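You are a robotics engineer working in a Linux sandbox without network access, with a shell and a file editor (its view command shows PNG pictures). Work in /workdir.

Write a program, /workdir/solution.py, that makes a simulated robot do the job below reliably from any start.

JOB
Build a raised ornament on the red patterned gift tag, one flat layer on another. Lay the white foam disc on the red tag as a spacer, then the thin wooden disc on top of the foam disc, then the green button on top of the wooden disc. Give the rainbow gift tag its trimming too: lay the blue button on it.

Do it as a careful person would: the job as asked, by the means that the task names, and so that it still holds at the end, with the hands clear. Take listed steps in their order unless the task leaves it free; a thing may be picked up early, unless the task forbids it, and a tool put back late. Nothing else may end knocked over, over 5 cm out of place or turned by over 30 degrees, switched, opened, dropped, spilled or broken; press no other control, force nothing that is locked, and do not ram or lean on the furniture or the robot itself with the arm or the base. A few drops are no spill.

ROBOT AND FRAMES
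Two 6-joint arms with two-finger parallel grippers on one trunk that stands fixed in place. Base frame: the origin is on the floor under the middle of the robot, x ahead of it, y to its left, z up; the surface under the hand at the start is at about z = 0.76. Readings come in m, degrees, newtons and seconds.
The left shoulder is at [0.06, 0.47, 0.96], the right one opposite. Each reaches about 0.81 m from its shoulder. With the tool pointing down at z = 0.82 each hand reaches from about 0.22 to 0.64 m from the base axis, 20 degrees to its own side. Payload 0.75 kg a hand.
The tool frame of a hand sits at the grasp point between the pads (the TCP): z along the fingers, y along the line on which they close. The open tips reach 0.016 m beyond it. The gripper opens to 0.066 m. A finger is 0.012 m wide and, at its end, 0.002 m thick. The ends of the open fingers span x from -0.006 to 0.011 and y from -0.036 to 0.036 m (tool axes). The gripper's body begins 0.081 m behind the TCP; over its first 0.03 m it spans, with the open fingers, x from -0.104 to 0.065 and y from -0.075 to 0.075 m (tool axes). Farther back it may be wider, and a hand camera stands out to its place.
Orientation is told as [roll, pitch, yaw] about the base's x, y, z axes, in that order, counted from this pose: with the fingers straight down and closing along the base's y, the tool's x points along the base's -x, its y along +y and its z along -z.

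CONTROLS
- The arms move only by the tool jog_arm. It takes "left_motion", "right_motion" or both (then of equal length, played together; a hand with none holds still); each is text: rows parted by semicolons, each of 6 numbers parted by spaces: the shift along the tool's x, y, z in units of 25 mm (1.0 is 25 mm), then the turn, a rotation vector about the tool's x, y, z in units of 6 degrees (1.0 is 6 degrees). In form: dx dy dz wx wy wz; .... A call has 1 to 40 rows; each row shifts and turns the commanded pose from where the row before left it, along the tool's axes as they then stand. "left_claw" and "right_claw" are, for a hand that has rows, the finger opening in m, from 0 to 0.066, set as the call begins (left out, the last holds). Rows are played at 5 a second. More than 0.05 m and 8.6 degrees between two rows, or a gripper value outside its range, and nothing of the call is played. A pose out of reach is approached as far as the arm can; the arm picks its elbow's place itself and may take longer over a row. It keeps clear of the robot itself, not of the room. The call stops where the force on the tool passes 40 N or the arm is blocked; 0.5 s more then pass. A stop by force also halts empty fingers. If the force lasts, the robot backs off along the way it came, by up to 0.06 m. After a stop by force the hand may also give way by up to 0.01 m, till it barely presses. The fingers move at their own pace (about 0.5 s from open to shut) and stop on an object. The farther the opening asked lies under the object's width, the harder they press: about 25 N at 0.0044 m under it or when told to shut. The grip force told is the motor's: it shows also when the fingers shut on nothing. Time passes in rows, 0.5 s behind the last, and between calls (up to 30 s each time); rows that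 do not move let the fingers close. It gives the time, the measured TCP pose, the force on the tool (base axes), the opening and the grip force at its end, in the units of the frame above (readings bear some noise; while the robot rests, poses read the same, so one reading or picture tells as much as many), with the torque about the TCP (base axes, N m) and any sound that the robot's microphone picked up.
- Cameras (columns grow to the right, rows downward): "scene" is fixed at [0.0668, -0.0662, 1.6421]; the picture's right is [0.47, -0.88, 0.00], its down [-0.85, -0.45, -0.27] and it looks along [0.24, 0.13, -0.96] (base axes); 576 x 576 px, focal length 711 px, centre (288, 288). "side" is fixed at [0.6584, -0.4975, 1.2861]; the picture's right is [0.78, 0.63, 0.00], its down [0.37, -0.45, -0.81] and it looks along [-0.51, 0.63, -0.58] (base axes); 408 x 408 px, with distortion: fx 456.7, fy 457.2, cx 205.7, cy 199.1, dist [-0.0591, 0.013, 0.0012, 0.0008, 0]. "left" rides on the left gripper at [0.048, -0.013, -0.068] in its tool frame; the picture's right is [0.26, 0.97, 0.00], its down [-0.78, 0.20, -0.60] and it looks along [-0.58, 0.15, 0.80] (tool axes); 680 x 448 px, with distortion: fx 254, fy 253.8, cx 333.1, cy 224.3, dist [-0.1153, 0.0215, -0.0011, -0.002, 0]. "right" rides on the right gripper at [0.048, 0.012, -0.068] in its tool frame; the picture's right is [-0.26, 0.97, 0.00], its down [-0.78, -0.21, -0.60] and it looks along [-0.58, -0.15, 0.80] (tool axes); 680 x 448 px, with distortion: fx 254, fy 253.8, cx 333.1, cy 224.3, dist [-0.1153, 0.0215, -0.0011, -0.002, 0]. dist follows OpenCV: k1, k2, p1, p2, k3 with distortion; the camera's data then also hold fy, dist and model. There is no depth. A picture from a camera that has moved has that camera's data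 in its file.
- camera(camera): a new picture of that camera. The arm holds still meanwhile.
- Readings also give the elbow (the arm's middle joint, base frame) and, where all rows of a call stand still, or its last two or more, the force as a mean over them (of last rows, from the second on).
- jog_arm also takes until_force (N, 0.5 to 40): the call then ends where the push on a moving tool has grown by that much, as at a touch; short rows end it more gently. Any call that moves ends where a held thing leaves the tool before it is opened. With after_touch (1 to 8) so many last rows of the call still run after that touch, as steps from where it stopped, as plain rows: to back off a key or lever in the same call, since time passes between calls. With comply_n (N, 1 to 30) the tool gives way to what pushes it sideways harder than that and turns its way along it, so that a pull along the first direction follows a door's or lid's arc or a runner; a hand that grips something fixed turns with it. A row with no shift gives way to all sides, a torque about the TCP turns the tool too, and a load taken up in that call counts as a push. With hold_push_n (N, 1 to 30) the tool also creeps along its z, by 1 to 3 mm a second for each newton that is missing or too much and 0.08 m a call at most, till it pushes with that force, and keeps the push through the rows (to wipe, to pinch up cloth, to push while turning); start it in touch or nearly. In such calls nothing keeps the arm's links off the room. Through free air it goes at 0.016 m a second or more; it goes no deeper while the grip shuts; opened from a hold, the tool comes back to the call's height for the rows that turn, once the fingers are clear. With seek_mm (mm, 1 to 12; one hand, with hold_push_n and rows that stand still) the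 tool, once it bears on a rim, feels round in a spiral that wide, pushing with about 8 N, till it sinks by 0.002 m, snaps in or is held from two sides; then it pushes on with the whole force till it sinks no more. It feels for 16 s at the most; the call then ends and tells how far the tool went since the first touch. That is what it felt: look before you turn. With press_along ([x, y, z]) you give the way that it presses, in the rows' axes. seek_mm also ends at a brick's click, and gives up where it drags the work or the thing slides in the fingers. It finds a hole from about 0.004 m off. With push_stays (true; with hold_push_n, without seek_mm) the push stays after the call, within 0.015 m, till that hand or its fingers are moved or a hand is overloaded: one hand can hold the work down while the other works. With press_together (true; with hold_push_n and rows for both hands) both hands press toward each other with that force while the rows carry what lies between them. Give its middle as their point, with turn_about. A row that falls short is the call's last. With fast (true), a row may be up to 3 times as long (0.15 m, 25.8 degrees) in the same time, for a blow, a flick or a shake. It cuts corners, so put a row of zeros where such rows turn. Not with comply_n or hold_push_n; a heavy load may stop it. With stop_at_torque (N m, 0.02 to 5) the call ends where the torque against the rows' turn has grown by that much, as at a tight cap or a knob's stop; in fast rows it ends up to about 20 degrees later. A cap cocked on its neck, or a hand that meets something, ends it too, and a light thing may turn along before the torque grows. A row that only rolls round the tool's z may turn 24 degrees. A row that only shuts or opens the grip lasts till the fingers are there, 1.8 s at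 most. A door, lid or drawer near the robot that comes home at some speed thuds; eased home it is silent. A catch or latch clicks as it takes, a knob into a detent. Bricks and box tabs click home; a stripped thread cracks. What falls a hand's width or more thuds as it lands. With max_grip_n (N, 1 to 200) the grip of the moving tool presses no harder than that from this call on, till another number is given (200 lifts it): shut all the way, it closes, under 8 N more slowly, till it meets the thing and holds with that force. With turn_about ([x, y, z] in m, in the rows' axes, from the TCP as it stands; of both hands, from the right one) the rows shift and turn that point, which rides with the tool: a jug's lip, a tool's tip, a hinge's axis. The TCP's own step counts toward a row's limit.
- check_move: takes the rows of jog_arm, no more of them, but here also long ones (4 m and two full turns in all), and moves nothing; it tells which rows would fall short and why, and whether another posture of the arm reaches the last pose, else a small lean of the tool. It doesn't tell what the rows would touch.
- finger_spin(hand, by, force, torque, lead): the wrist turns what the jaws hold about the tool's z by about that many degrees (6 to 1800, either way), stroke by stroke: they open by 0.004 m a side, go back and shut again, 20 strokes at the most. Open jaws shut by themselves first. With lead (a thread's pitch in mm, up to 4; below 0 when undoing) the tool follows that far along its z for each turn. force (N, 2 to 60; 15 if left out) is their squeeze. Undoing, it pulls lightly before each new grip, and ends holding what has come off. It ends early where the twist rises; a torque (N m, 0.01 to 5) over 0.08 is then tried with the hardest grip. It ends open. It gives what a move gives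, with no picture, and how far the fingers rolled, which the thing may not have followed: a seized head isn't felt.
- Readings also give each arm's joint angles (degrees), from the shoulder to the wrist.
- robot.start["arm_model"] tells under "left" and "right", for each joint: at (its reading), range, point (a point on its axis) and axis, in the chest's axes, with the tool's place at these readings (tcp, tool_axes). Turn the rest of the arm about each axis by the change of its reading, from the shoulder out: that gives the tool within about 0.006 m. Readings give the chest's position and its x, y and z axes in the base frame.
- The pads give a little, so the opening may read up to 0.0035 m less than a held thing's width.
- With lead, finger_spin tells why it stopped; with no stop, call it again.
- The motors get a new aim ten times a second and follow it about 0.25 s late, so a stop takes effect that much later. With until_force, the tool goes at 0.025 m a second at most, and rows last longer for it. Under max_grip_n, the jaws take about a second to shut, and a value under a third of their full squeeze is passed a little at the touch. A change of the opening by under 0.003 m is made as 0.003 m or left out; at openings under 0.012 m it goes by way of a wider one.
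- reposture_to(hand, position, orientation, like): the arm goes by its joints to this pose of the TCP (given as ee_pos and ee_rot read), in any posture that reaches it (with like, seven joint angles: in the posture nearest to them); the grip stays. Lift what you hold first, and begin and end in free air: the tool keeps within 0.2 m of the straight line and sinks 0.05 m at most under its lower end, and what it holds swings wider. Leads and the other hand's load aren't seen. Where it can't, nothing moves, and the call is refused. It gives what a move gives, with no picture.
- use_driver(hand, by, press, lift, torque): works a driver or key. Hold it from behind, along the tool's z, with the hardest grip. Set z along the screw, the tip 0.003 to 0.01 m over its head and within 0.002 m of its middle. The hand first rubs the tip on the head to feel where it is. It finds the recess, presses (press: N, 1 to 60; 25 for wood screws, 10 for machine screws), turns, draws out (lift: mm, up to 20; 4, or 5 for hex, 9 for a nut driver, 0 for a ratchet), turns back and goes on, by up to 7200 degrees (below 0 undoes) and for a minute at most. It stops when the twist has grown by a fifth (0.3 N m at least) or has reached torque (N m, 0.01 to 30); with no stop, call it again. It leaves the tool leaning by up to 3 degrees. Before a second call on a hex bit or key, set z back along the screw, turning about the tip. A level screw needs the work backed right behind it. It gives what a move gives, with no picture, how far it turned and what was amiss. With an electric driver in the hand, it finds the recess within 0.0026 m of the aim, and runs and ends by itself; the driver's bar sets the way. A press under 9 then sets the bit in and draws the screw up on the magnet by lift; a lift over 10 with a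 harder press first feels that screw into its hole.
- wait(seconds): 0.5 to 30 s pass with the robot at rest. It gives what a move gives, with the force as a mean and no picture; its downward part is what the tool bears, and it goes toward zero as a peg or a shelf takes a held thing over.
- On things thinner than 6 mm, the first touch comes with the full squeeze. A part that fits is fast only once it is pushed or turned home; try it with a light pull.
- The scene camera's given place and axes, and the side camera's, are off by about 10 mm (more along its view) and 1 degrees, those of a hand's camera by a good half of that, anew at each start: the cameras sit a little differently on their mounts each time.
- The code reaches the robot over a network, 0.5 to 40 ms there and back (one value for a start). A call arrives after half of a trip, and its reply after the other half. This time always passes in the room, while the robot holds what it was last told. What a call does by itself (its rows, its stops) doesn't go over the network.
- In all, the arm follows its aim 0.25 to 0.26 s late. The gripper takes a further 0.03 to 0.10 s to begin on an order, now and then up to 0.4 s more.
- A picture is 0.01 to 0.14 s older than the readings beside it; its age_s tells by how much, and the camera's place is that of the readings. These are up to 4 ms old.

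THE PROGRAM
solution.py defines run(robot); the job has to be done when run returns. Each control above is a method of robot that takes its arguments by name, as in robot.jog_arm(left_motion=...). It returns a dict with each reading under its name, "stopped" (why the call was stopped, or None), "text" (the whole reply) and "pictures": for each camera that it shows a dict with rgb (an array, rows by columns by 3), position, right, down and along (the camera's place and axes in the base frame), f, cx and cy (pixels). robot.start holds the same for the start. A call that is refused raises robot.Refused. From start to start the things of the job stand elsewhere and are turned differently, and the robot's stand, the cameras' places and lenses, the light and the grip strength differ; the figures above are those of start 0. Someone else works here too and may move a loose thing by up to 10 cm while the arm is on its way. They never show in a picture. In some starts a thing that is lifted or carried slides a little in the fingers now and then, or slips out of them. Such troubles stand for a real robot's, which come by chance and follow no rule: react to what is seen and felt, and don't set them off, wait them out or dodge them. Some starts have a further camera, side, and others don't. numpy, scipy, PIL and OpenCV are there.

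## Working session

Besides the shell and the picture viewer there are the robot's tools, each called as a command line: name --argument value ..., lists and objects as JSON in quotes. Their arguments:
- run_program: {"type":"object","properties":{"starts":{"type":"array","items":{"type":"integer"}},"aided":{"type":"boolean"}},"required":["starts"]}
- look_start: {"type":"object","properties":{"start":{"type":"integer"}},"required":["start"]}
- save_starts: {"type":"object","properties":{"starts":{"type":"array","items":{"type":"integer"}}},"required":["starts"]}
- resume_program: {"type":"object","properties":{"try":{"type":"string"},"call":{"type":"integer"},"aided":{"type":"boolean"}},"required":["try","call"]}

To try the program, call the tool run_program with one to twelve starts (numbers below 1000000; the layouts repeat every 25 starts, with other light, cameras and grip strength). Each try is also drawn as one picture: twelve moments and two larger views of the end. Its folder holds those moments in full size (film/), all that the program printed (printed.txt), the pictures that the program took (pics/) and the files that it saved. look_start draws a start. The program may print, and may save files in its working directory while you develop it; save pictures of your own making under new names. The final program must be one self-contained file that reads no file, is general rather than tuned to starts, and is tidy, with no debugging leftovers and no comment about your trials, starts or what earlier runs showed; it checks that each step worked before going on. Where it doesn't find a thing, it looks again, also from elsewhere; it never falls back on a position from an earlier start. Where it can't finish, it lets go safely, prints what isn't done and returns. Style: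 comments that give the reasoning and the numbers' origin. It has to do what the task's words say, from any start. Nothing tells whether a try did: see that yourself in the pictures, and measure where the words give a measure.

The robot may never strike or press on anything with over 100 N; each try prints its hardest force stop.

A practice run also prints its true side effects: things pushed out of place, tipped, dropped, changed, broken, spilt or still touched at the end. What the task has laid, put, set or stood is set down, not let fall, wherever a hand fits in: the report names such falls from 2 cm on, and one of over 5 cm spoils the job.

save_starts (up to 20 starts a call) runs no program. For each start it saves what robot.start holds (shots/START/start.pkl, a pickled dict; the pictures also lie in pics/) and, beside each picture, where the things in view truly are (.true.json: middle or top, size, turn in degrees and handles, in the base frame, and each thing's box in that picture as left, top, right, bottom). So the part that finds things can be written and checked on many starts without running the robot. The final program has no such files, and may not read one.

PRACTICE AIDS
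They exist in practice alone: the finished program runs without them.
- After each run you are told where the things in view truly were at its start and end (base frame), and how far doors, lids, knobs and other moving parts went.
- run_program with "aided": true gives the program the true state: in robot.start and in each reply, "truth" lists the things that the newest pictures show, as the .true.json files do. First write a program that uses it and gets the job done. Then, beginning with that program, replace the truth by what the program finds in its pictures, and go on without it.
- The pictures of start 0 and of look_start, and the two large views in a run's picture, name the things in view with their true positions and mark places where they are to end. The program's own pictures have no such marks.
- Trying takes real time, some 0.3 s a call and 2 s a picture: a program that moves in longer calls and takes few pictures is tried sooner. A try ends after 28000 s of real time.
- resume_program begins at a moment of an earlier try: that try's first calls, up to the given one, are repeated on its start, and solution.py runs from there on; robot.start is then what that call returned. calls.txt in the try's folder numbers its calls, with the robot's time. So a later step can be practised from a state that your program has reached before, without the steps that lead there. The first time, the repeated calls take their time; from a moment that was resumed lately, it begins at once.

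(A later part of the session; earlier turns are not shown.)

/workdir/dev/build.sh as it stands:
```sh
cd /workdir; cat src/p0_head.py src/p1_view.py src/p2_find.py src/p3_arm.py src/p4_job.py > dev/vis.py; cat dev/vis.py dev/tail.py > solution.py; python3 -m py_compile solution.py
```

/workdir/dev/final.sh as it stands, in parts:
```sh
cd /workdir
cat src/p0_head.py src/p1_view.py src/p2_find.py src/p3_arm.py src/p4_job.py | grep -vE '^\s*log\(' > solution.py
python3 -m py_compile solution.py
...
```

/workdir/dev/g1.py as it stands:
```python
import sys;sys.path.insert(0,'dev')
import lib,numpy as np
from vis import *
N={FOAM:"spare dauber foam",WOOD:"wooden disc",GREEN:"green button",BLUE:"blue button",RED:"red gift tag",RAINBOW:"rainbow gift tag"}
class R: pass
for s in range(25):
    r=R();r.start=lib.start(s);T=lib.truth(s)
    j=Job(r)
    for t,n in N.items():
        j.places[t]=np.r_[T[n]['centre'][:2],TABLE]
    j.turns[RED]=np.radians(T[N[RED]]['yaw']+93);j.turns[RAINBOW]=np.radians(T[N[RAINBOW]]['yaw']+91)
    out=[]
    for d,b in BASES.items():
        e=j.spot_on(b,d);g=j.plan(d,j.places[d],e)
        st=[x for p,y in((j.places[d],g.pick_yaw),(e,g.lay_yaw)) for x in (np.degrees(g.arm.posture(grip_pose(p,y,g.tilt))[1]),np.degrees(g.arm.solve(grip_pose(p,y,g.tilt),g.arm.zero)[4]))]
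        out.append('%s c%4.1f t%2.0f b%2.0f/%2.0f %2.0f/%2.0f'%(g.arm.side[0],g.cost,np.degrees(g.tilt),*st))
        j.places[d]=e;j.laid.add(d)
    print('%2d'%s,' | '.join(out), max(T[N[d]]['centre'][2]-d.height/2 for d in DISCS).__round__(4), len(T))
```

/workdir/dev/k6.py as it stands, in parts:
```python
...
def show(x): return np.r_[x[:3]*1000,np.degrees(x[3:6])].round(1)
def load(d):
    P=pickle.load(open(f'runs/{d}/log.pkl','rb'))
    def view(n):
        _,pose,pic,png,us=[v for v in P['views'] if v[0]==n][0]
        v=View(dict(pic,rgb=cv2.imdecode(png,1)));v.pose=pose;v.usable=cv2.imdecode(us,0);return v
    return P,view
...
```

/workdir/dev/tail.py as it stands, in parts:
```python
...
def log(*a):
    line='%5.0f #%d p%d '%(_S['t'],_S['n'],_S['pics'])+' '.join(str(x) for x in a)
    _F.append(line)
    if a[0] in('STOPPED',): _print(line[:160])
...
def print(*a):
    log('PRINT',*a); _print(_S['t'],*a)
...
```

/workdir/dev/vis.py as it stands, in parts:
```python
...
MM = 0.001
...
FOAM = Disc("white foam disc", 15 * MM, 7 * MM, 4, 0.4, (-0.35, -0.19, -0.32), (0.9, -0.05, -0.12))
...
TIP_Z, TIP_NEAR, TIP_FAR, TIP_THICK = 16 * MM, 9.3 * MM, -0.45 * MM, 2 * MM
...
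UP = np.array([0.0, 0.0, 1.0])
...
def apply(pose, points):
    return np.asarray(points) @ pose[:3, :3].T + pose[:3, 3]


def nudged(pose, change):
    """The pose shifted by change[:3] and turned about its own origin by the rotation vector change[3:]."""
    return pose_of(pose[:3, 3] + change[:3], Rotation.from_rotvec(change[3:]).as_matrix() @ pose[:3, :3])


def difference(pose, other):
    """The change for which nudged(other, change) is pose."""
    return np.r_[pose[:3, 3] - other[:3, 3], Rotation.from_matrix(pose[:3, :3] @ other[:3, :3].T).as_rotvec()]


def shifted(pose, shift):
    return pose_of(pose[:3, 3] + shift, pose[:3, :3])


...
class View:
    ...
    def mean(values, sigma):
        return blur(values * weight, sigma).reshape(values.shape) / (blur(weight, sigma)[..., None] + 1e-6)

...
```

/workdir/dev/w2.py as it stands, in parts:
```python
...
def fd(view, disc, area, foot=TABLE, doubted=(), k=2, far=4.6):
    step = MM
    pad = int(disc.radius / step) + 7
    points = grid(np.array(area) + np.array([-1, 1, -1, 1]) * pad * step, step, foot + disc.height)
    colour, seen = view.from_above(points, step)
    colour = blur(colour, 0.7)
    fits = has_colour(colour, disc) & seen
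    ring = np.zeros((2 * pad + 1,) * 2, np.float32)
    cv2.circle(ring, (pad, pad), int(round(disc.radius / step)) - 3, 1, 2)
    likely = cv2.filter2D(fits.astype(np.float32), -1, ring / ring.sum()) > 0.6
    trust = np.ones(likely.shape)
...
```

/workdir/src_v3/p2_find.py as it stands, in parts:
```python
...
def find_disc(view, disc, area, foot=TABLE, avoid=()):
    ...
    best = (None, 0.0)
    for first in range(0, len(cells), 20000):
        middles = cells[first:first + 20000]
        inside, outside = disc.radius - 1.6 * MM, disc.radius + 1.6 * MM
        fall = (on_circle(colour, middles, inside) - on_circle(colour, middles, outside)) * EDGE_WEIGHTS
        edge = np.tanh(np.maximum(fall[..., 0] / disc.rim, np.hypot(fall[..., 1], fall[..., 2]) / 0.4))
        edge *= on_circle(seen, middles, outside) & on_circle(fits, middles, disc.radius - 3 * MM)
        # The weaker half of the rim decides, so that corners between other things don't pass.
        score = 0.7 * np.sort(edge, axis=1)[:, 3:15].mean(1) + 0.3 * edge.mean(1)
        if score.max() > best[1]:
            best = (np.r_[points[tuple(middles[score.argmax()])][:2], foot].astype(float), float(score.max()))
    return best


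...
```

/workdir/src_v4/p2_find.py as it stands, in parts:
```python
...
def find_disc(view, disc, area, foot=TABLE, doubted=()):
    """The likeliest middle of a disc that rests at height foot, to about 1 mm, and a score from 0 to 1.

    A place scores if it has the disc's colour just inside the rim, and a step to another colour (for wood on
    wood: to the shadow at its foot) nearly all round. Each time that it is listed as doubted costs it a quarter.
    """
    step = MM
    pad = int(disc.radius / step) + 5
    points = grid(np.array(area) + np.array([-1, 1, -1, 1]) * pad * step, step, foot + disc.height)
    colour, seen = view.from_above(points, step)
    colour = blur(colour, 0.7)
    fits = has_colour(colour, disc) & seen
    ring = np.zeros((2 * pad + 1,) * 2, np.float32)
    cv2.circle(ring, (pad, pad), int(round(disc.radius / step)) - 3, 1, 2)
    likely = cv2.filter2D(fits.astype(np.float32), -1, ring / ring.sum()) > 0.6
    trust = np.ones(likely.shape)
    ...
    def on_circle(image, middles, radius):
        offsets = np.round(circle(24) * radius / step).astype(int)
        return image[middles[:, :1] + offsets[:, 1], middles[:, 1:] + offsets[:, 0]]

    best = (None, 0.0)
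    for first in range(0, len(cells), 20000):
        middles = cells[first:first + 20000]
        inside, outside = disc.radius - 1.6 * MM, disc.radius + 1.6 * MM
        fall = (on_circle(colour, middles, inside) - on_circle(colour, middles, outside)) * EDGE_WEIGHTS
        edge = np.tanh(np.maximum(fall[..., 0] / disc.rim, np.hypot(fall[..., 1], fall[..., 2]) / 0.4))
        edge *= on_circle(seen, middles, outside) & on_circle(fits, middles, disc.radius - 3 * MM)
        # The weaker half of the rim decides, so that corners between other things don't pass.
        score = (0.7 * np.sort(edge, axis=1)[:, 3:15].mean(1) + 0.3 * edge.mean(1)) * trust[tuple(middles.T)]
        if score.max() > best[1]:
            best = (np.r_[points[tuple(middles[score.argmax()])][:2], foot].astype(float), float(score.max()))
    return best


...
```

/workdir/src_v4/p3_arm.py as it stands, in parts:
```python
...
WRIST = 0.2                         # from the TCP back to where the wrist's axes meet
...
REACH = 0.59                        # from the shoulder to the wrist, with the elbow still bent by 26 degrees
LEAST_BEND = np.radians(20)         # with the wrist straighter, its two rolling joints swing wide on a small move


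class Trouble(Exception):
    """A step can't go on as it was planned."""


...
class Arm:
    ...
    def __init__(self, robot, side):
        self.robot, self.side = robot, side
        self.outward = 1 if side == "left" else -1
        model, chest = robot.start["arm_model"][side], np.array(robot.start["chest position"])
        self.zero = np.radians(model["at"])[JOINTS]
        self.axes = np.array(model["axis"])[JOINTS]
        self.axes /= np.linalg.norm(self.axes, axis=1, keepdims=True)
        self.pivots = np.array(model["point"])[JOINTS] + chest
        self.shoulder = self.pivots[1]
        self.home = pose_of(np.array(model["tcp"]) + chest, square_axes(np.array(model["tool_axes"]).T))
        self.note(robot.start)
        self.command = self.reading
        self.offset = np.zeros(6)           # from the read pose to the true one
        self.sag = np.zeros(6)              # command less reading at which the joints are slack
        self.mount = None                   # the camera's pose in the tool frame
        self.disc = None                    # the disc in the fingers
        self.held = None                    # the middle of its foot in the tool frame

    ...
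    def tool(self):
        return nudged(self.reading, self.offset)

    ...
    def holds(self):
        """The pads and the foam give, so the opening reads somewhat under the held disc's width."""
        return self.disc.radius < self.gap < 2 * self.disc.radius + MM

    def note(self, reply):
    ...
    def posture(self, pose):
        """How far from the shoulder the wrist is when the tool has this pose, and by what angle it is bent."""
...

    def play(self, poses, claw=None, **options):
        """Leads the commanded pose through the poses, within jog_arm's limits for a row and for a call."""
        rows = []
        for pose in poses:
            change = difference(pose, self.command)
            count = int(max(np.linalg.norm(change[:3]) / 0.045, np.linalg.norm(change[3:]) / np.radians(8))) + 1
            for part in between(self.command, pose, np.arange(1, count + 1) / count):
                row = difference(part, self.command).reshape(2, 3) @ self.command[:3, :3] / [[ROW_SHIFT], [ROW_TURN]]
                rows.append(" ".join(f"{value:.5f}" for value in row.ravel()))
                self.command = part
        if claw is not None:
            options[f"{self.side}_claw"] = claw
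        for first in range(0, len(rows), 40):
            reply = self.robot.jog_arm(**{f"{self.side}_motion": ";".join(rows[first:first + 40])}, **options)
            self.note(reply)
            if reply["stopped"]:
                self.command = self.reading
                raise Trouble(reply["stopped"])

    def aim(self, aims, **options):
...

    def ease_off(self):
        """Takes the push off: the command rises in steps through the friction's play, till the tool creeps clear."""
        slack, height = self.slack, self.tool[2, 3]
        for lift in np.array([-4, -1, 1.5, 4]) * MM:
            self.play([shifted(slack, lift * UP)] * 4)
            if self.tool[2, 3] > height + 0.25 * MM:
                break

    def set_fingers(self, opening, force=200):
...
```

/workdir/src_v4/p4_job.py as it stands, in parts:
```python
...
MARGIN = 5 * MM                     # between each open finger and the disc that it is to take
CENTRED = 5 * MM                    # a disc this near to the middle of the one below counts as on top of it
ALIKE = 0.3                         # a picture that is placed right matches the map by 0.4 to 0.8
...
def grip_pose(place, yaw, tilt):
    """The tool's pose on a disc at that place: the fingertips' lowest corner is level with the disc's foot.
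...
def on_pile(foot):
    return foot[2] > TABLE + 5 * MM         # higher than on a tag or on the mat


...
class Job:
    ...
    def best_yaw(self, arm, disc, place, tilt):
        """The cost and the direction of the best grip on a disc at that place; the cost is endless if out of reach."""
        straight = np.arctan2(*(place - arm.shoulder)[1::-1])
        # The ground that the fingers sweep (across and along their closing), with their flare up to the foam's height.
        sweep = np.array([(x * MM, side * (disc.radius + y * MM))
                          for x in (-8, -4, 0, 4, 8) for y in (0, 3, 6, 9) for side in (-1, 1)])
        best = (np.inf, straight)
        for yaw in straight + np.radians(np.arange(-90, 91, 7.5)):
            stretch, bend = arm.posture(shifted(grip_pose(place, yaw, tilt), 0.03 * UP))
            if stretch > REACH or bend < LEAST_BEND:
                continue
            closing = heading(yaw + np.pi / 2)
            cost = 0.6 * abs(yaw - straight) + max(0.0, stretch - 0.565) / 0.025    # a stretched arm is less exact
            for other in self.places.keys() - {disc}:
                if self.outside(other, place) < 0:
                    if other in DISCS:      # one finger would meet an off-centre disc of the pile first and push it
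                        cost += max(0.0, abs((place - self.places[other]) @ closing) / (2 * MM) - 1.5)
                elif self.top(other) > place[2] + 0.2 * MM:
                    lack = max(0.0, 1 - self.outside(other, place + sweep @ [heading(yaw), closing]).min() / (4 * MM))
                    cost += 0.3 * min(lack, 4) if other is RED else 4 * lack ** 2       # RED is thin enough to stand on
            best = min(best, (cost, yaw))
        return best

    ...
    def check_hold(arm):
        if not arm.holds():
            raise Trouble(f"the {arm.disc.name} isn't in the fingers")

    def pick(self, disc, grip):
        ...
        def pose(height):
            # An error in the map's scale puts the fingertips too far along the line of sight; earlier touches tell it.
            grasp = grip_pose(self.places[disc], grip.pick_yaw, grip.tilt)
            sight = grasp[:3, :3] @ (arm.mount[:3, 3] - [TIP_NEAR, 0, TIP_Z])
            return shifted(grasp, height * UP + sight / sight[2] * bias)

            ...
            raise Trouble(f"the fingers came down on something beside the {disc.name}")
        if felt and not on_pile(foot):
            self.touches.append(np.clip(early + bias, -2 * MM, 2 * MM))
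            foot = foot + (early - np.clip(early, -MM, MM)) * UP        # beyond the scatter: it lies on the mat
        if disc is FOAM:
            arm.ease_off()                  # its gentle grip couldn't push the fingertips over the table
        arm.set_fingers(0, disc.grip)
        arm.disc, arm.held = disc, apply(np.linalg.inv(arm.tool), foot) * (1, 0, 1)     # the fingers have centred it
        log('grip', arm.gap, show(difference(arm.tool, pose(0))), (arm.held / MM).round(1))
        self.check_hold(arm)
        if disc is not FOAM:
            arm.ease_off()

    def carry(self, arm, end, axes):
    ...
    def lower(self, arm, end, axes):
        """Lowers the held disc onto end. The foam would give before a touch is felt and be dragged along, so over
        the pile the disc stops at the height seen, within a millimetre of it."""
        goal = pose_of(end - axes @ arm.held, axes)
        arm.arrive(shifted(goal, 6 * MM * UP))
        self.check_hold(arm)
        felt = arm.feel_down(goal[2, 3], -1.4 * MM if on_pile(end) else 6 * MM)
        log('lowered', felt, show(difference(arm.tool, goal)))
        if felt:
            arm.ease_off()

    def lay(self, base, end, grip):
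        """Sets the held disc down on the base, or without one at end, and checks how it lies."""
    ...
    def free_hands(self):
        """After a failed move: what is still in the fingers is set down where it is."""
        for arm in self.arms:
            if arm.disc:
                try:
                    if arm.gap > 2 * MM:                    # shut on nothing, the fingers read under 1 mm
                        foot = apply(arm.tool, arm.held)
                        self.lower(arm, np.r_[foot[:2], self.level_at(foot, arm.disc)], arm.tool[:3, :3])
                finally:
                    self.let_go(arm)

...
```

```bash
cd /workdir; python3 - <<'P'
import re
def sub(f,a,b):
    s=open(f).read();assert s.count(a)==1,(f,a,s.count(a));open(f,'w').write(s.replace(a,b))
f='src/p2_find.py'
sub(f,"pad = int(disc.radius / step) + 5","pad = int(disc.radius / step) + 7")
sub(f,"""        score = (0.7 * np.sort(edge, axis=1)[:, 3:15].mean(1) + 0.3 * edge.mean(1)) * trust[tuple(middles.T)]
""","""        score = 0.7 * np.sort(edge, axis=1)[:, 3:15].mean(1) + 0.3 * edge.mean(1)
        # Nor does a strip of table between two things: where the colour runs on outside, a rim has to show too.
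        alike = on_circle(fits, middles, outside + 3 * MM)
        score = np.minimum(score, ((edge * alike).sum(1) + 1) / (alike.sum(1) + 1)) * trust[tuple(middles.T)]
""")
f='src/p3_arm.py'
sub(f,'''LEAST_BEND = np.radians(20)         # with the wrist straighter, its two rolling joints swing wide on a small move
''','''LEAST_BEND = np.radians(20)         # with the wrist straighter, its two rolling joints swing wide on a small move
# To spare its trunk, the robot keeps these corners of the hand (tool frame) ahead of this x, as check_move tells.
TRUNK = 0.18
HAND = [(x, side * y, z) for side in (-1, 1) for x, y, z in
        ((0.01, 0.023, TIP_Z), (0.025, 0.058, -0.05), (-0.025, 0.05, -0.05), (0.022, 0, -WRIST))]
''')
sub(f,'''        """The pads and the foam give, so the opening reads somewhat under the held disc's width."""
        return self.disc.radius < self.gap < 2 * self.disc.radius + MM
''','''        """The pads give, so the opening reads up to 3.5 mm under the held disc's width; foam gives up to 10 more."""
        return -MM < 2 * self.disc.radius - self.gap < (13.5 if self.disc is FOAM else 3.5) * MM
''')
sub(f,'''    def play(self, poses''','''    def clears_trunk(self, pose):
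        return apply(nudged(pose, -self.offset), HAND)[:, 0].min() > TRUNK

    def play(self, poses''')
sub(f,'''            if reply["stopped"]:
                self.command = self.reading
                raise Trouble(reply["stopped"])
''','''            if reply["stopped"] or "out of reach" in reply["text"]:
                self.command = self.reading         # the robot's own aim has ended about there
                raise Trouble(reply["stopped"] or f"the {self.side} arm can't reach its pose")
''')
sub(f,'''            self.sag = np.zeros(6)
            raise Trouble(f"the {self.side} arm is far off its pose")''','''            self.command, self.sag = self.reading, np.zeros(6)
            raise Trouble(f"the {self.side} arm is far off its pose")''')
sub(f,'''    def ease_off(self):
        """Takes the push off: the command rises in steps through the friction's play, till the tool creeps clear."""
        slack, height = self.slack, self.tool[2, 3]
        for lift in np.array([-4, -1, 1.5, 4]) * MM:
            self.play([shifted(slack, lift * UP)] * 4)
            if self.tool[2, 3] > height + 0.25 * MM:
                break
''','''    def ease_off(self, rise=0.25 * MM):
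        """Takes the push off: the command rises in steps through the friction's play, till the tool creeps up."""
        slack, height = self.slack, self.tool[2, 3]
        for lift in np.array([-4, -1, 1.5, 4]) * MM:
            self.play([shifted(slack, lift * UP)] * 4)
            if self.tool[2, 3] > height + rise:
                break
        log('eased', round(rise / MM, 2), lift / MM, ((self.tool[:3, 3] - [0, 0, height]) / MM).round(2)[2])
''')
f='src/p4_job.py'
sub(f,'''            stretch, bend = arm.posture(shifted(grip_pose(place, yaw, tilt), 0.03 * UP))
            if stretch > REACH or bend < LEAST_BEND:
''','''            pose = shifted(grip_pose(place, yaw, tilt), 0.03 * UP)
            stretch, bend = arm.posture(pose)
            if stretch > REACH or bend < LEAST_BEND or not arm.clears_trunk(pose):
''')
sub(f,'''        if felt:
            arm.ease_off()

    def lay''','''        sunk = goal[2, 3] - arm.tool[2, 3]
        if on_pile(end) and sunk > 0.25 * MM:       # the fingertips would drag the disc below along as they open
            arm.ease_off(sunk)
        elif felt:
            arm.ease_off()

    def lay''')
sub(f,'''        log('grip', arm.gap, show(difference(arm.tool, pose(0))), (arm.held / MM).round(1))
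        self.check_hold(arm)
''','''        log('grip', arm.gap, show(difference(arm.tool, pose(0))), (arm.held / MM).round(1))
        if arm.gap < SHUT and not on_pile(foot):
            self.doubted[disc].append(self.places.pop(disc))
        self.check_hold(arm)
''')
sub(f,'''                    if arm.gap > 2 * MM:                    # shut on nothing, the fingers read under 1 mm
''','''                    if arm.gap > SHUT:
''')
sub(f,'''CENTRED = 5 * MM ''','''SHUT = 2 * MM                       # shut on nothing, the fingers read under 1 mm
CENTRED = 5 * MM ''')
P
grep -n "out of reach" -r runs/022_start8609/calls.txt runs/021_start8609/calls.txt | head -5 | cut -c1-400; python3 - <<'P'
import pickle
P=pickle.load(open('/workdir/runs/021_start8609/log.pkl','rb'))
for i,(k,kw,r) in enumerate(P['log']):
    x={a:b for a,b in r.items() if 'reach' in a or 'reach' in str(b)}
    if x: print(i,x,r['right_ee_pos'],r['right_ee_rot']);
    if i>110: break
P
```

```text
65 {'right hand out of reach, approached as far as the arm can': "row 3 (row 3: the arm would meet the robot's body; short by 0.01 m and 0.0 degrees)"} [0.2054, -0.0332, 0.8274] [-1.2, 2.5, 155.6]
67 {'right hand out of reach, approached as far as the arm can': "row 4 (row 4: the arm would meet the robot's body; short by 0.01 m and 1.0 degrees)"} [0.2114, -0.0253, 0.8094] [-2.6, 1.4, 155.4]
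68 {'right hand out of reach, approached as far as the arm can': "row 4 (row 4: the arm would meet the robot's body; short by 0.005 m and 0.0 degrees)"} [0.214, -0.0224, 0.8063] [-3.6, 1.6, 156.1]
69 {'right hand out of reach, approached as far as the arm can': "row 4 (row 4: the arm would meet the robot's body; short by 0.004 m and 0.0 degrees)"} [0.2111, -0.0257, 0.8043] [-2.7, 1.3, 156.1]
70 {'right hand out of reach, approached as far as the arm can': "row 5 (row 5: the arm would meet the robot's body; short by 0.006 m and 0.0 degrees)"} [0.2081, -0.0252, 0.8117] [-3.0, 1.2, 156.1]
```

```bash
cd /workdir; sed -n '/^  229 /,/^  265 /p' runs/021_start14114/log.txt | cut -c1-170; sh dev/build.sh; python3 dev/g1.py; python3 dev/g2.py
```

```text
  229 #142 p26 near [-1.1 -0.4 -5.9 -0.2  0.4  0.1] [-0.1 -1.3  1.5  0.4 -0.9 -0.3]
  229 #143 p27    TRUE foam (0.379, -0.006, 0.764) 0 -16.0
  229 #143 p27    TRUE wood (0.384, -0.011, 0.769) 0 -69.0
  229 #143 p27    TRUE green (0.384, -0.01, 0.773) 0 -89.0
  229 #143 p27 look right 0.74 [-2.2  2.9  0.   1.  -1.9 -1.3]
  229 #143 p27 measure green button [ 0.3783 -0.0125  0.7714] [ 3. -4.  0.] 0.4
  229 #143 p27 measure wooden disc [ 0.3812 -0.0146  0.7674] [ 5. -5.  0.] 0.41
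  229 #143 p27 measure white foam disc [ 0.379  -0.0095  0.7604] [ 1.5 -1.2  0. ] 0.89
  229 #143 p27 LAID green button [-2.9  2.1  4. ]
  231 #144 p27 near [-0.3 -0.6 -3.8 -0.3  0.3  0.3] [-0.1 -1.3  1.5  0.4 -0.9 -0.3]
  233 #145 p27 near [-0.5 -1.1 -1.6 -0.3  0.2  0.3] [-0.1 -1.3  1.5  0.4 -0.9 -0.3]
  238 #146 p27 near [-4.9  1.4 -0.1  1.  -0.6  0.2] [-0.1 -1.3  1.5  0.4 -0.9 -0.3]
  238 #147 p28 locate red gift tag [ 0.376 -0.01   0.76 ] 195.0 0.97
  238 #147 p28 locate rainbow gift tag [0.404 0.16  0.76 ] 345.0 1.06
  238 #147 p28 sight blue button [0.477 0.077 0.76 ] 1.0
  238 #147 p28 sight green button [ 0.3833 -0.0135  0.7714] 0.98
  238 #147 p28 sight wooden disc None 0.0
  238 #147 p28 sight wooden disc [ 0.3836 -0.014   0.7674] 1.05
  238 #147 p28 sight white foam disc None 0.0
  238 #147 p28 sight white foam disc [ 0.379  -0.0091  0.7604] 0.97
  238 #147 p28 plan wooden disc left 0.5 [  4.     -56.4629 -56.365 ] white foam disc
  247 #148 p28 near [-1.  -0.3 -1.5  0.4  0.2 -0. ] [-0.  -0.6  0.   0.4  0.3 -0.1]
  248 #149 p28 near [ 0.   0.1  0.1  0.2 -0.  -0.1] [-0.  -0.6  0.   0.4  0.3 -0.1]
  248 #150 p29 look left 0.7 [ 1.6 -2.8  0.9  1.  -0.1 -0.7]
  248 #150 p29 close wooden disc 0.07
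  248 #150 p29 measure wooden disc [ 0.3835 -0.0141  0.7674] [2.2 0.5 0. ] 0.72
  251 #151 p29 near [-0.7 -0.9  0.2 -0.1  0.  -0. ] [-0.  -0.6  0.   0.4  0.3 -0.1]
  252 #152 p29 near [-0.6  0.6 -1.4  0.2  0.2 -0.1] [-0.1 -0.7  0.1  0.3  0.3 -0.1]
  254 #153 p29 near [-0.4 -1.1  0.8 -0.2 -0.2  0.4] [-0.1 -0.8  0.2  0.3  0.1 -0. ]
  256 #154 p29 near [ 0.6 -0.9  0.1  0.  -0.1 -0.1] [-0.2 -0.7  0.1  0.3  0.3 -0.4]
  256 #155 p30 look left 0.72 [ 1.4 -2.6  0.7  0.9 -0.2 -0.7]
  256 #155 p30 measure wooden disc [ 0.3835 -0.0141  0.7674] [0. 0. 0.] 0.73
  259 #158 p30 felt False 3.28 [ 0.6 -0.3  3.3  0.3 -0.  -0.2] bias 0.71
  260 #159 p30 grip 0.0145 [ 1.8 -2.3  3.3 -0.3 -0.3 -0.2] [ 8. -0. 20.]
  262 #161 p30 near [ 0.   1.7 -5.7  0.7  0.6  0.1] [-0.2 -0.9  0.4  0.4  0.2 -0.3]
  264 #162 p30 near [-0.1  3.3 -7.6  1.   0.3  0. ] [-0.2 -0.9  0.4  0.4  0.2 -0.3]
  265 #163 p30 near [-1.3  1.7 -7.7  0.8  0.6  0.2] [-0.2 -0.9  0.4  0.4  0.2 -0.3]
 0 l c 1.3 t 8 b55/54 65/65 | l c 1.3 t 8 b50/50 66/66 | r c 0.0 t 0 b56/55 53/53 | l c 0.0 t 0 b66/65 43/43 0.76 16
 1 r c 0.0 t 0 b50/50 66/66 | l c 1.5 t12 b55/55 59/59 | r c 0.0 t 0 b49/48 67/67 | l c 0.0 t 0 b55/55 44/44 0.76 16
 2 r c 1.0 t 8 b49/49 63/63 | l c 1.2 t 8 b65/65 55/54 | r c 1.0 t 8 b50/49 64/64 | l c 0.0 t 0 b67/67 43/42 0.76 16
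 3 r c 0.0 t 0 b56/56 57/57 | r c 0.0 t 0 b64/63 58/58 | r c 0.0 t 0 b46/45 59/58 | l c 0.0 t 0 b68/68 55/54 0.76 16
 4 r c 1.7 t12 b60/60 33/32 | r c 0.0 t 0 b60/60 52/51 | r c 0.0 t 0 b67/66 52/52 | l c 0.0 t 0 b65/65 57/56 0.76 12
 5 r c 0.0 t 0 b63/63 54/54 | l c 3.4 t20 b36/35 53/53 | r c 0.0 t 0 b42/41 56/55 | l c 0.0 t 0 b51/50 43/43 0.76 16
 6 r c 0.0 t 0 b69/69 48/48 | r c 0.0 t 0 b51/50 49/49 | r c 0.0 t 0 b46/45 50/49 | l c 0.1 t 0 b71/71 55/54 0.76 16
 7 r c 0.0 t 0 b60/59 48/47 | r c 0.0 t 0 b63/63 49/48 | r c 0.2 t 0 b54/54 50/49 | r c 1.3 t 8 b56/56 65/65 0.76 16
 8 r c 0.5 t 4 b67/66 57/57 | r c 1.7 t12 b61/60 45/45 | r c 0.0 t 0 b63/63 65/65 | l c 0.0 t 0 b57/57 49/48 0.76 13
 9 r c 0.7 t 4 b68/68 46/45 | l c 1.3 t 8 b65/65 62/61 | r c 0.0 t 0 b59/59 53/53 | l c 0.0 t 0 b53/53 48/48 0.76 16
10 r c 1.2 t 8 b64/64 44/43 | r c 0.0 t 0 b67/66 57/57 | r c 0.0 t 0 b51/50 57/57 | l c 0.0 t 0 b48/48 56/56 0.76 15
11 r c 0.4 t 4 b65/65 45/45 | r c 0.4 t 4 b66/66 46/46 | r c 0.0 t 0 b47/46 53/52 | l c 0.5 t 4 b67/67 49/49 0.76 14
12 r c 0.0 t 0 b63/63 60/60 | r c 1.5 t12 b59/59 42/41 | r c 0.0 t 0 b48/48 61/61 | l c 0.0 t 0 b61/61 62/62 0.76 16
13 r c 0.3 t 0 b66/65 72/72 | l c 2.0 t12 b48/48 62/62 | r c 0.3 t 0 b69/69 73/73 | l c 0.0 t 0 b66/66 62/62 0.76 8
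14 r c 0.1 t 0 b65/64 71/70 | r c 2.1 t12 b63/63 50/49 | r c 0.1 t 0 b52/52 72/72 | l c 0.4 t 4 b65/65 47/46 0.76 12
15 r c 0.1 t 0 b55/55 68/68 | l c 0.8 t 8 b60/60 62/62 | r c 0.0 t 0 b53/52 70/70 | l c 0.2 t 0 b52/51 57/57 0.76 11
16 r c 0.0 t 0 b58/58 63/63 | l c 0.5 t 4 b67/67 51/51 | r c 0.0 t 0 b53/52 64/64 | l c 0.0 t 0 b50/50 52/52 0.76 16
17 r c 0.2 t 0 b71/71 51/50 | r c 0.0 t 0 b55/54 52/51 | r c 0.0 t 0 b46/45 52/52 | l c 0.0 t 0 b64/64 55/55 0.76 12
18 r c 0.0 t 0 b69/69 48/47 | r c 0.0 t 0 b64/64 49/48 | r c 0.0 t 0 b67/67 49/49 | l c 0.0 t 0 b70/70 51/51 0.76 13
19 r c 0.0 t 0 b58/58 66/66 | r c 0.0 t 0 b67/67 67/67 | l c 1.6 t12 b60/60 45/45 | l c 0.2 t 0 b72/71 56/55 0.76 10
20 l c 2.5 t16 b46/46 57/57 | l c 2.5 t16 b34/34 58/58 | r c 0.0 t 0 b62/62 54/54 | l c 0.0 t 0 b50/50 47/46 0.76 16
21 r c 0.0 t 0 b66/66 70/70 | l c 0.0 t 0 b62/62 58/58 | r c 0.1 t 0 b63/62 71/71 | l c 0.0 t 0 b45/44 50/50 0.76 16
22 r c 0.0 t 0 b61/61 69/69 | l c 2.3 t16 b52/52 56/56 | r c 1.0 t 8 b63/63 56/56 | l c 0.0 t 0 b61/61 48/47 0.76 11
23 r c 0.2 t 0 b71/71 53/52 | r c 0.2 t 0 b71/71 54/53 | r c 0.0 t 0 b57/57 54/54 | l c 0.0 t 0 b56/56 52/51 0.76 9
24 r c 0.0 t 0 b66/66 54/54 | r c 0.3 t 0 b72/72 55/54 | r c 0.5 t 0 b61/61 55/55 | l c 0.0 t 0 b56/56 44/43 0.76 16
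13 red gift tag [ 0.46 -0.07] wooden disc relay 7.2 -> 0.1 tilt 0 [0.3 0. ] 1.0s
22 wooden disc [0.6  0.04] wooden disc none inf -> inf tilt 0 [ 0.42 -0.04] 0.9s
{'direct': 598, 'relay': 1, 'none': 1}
```

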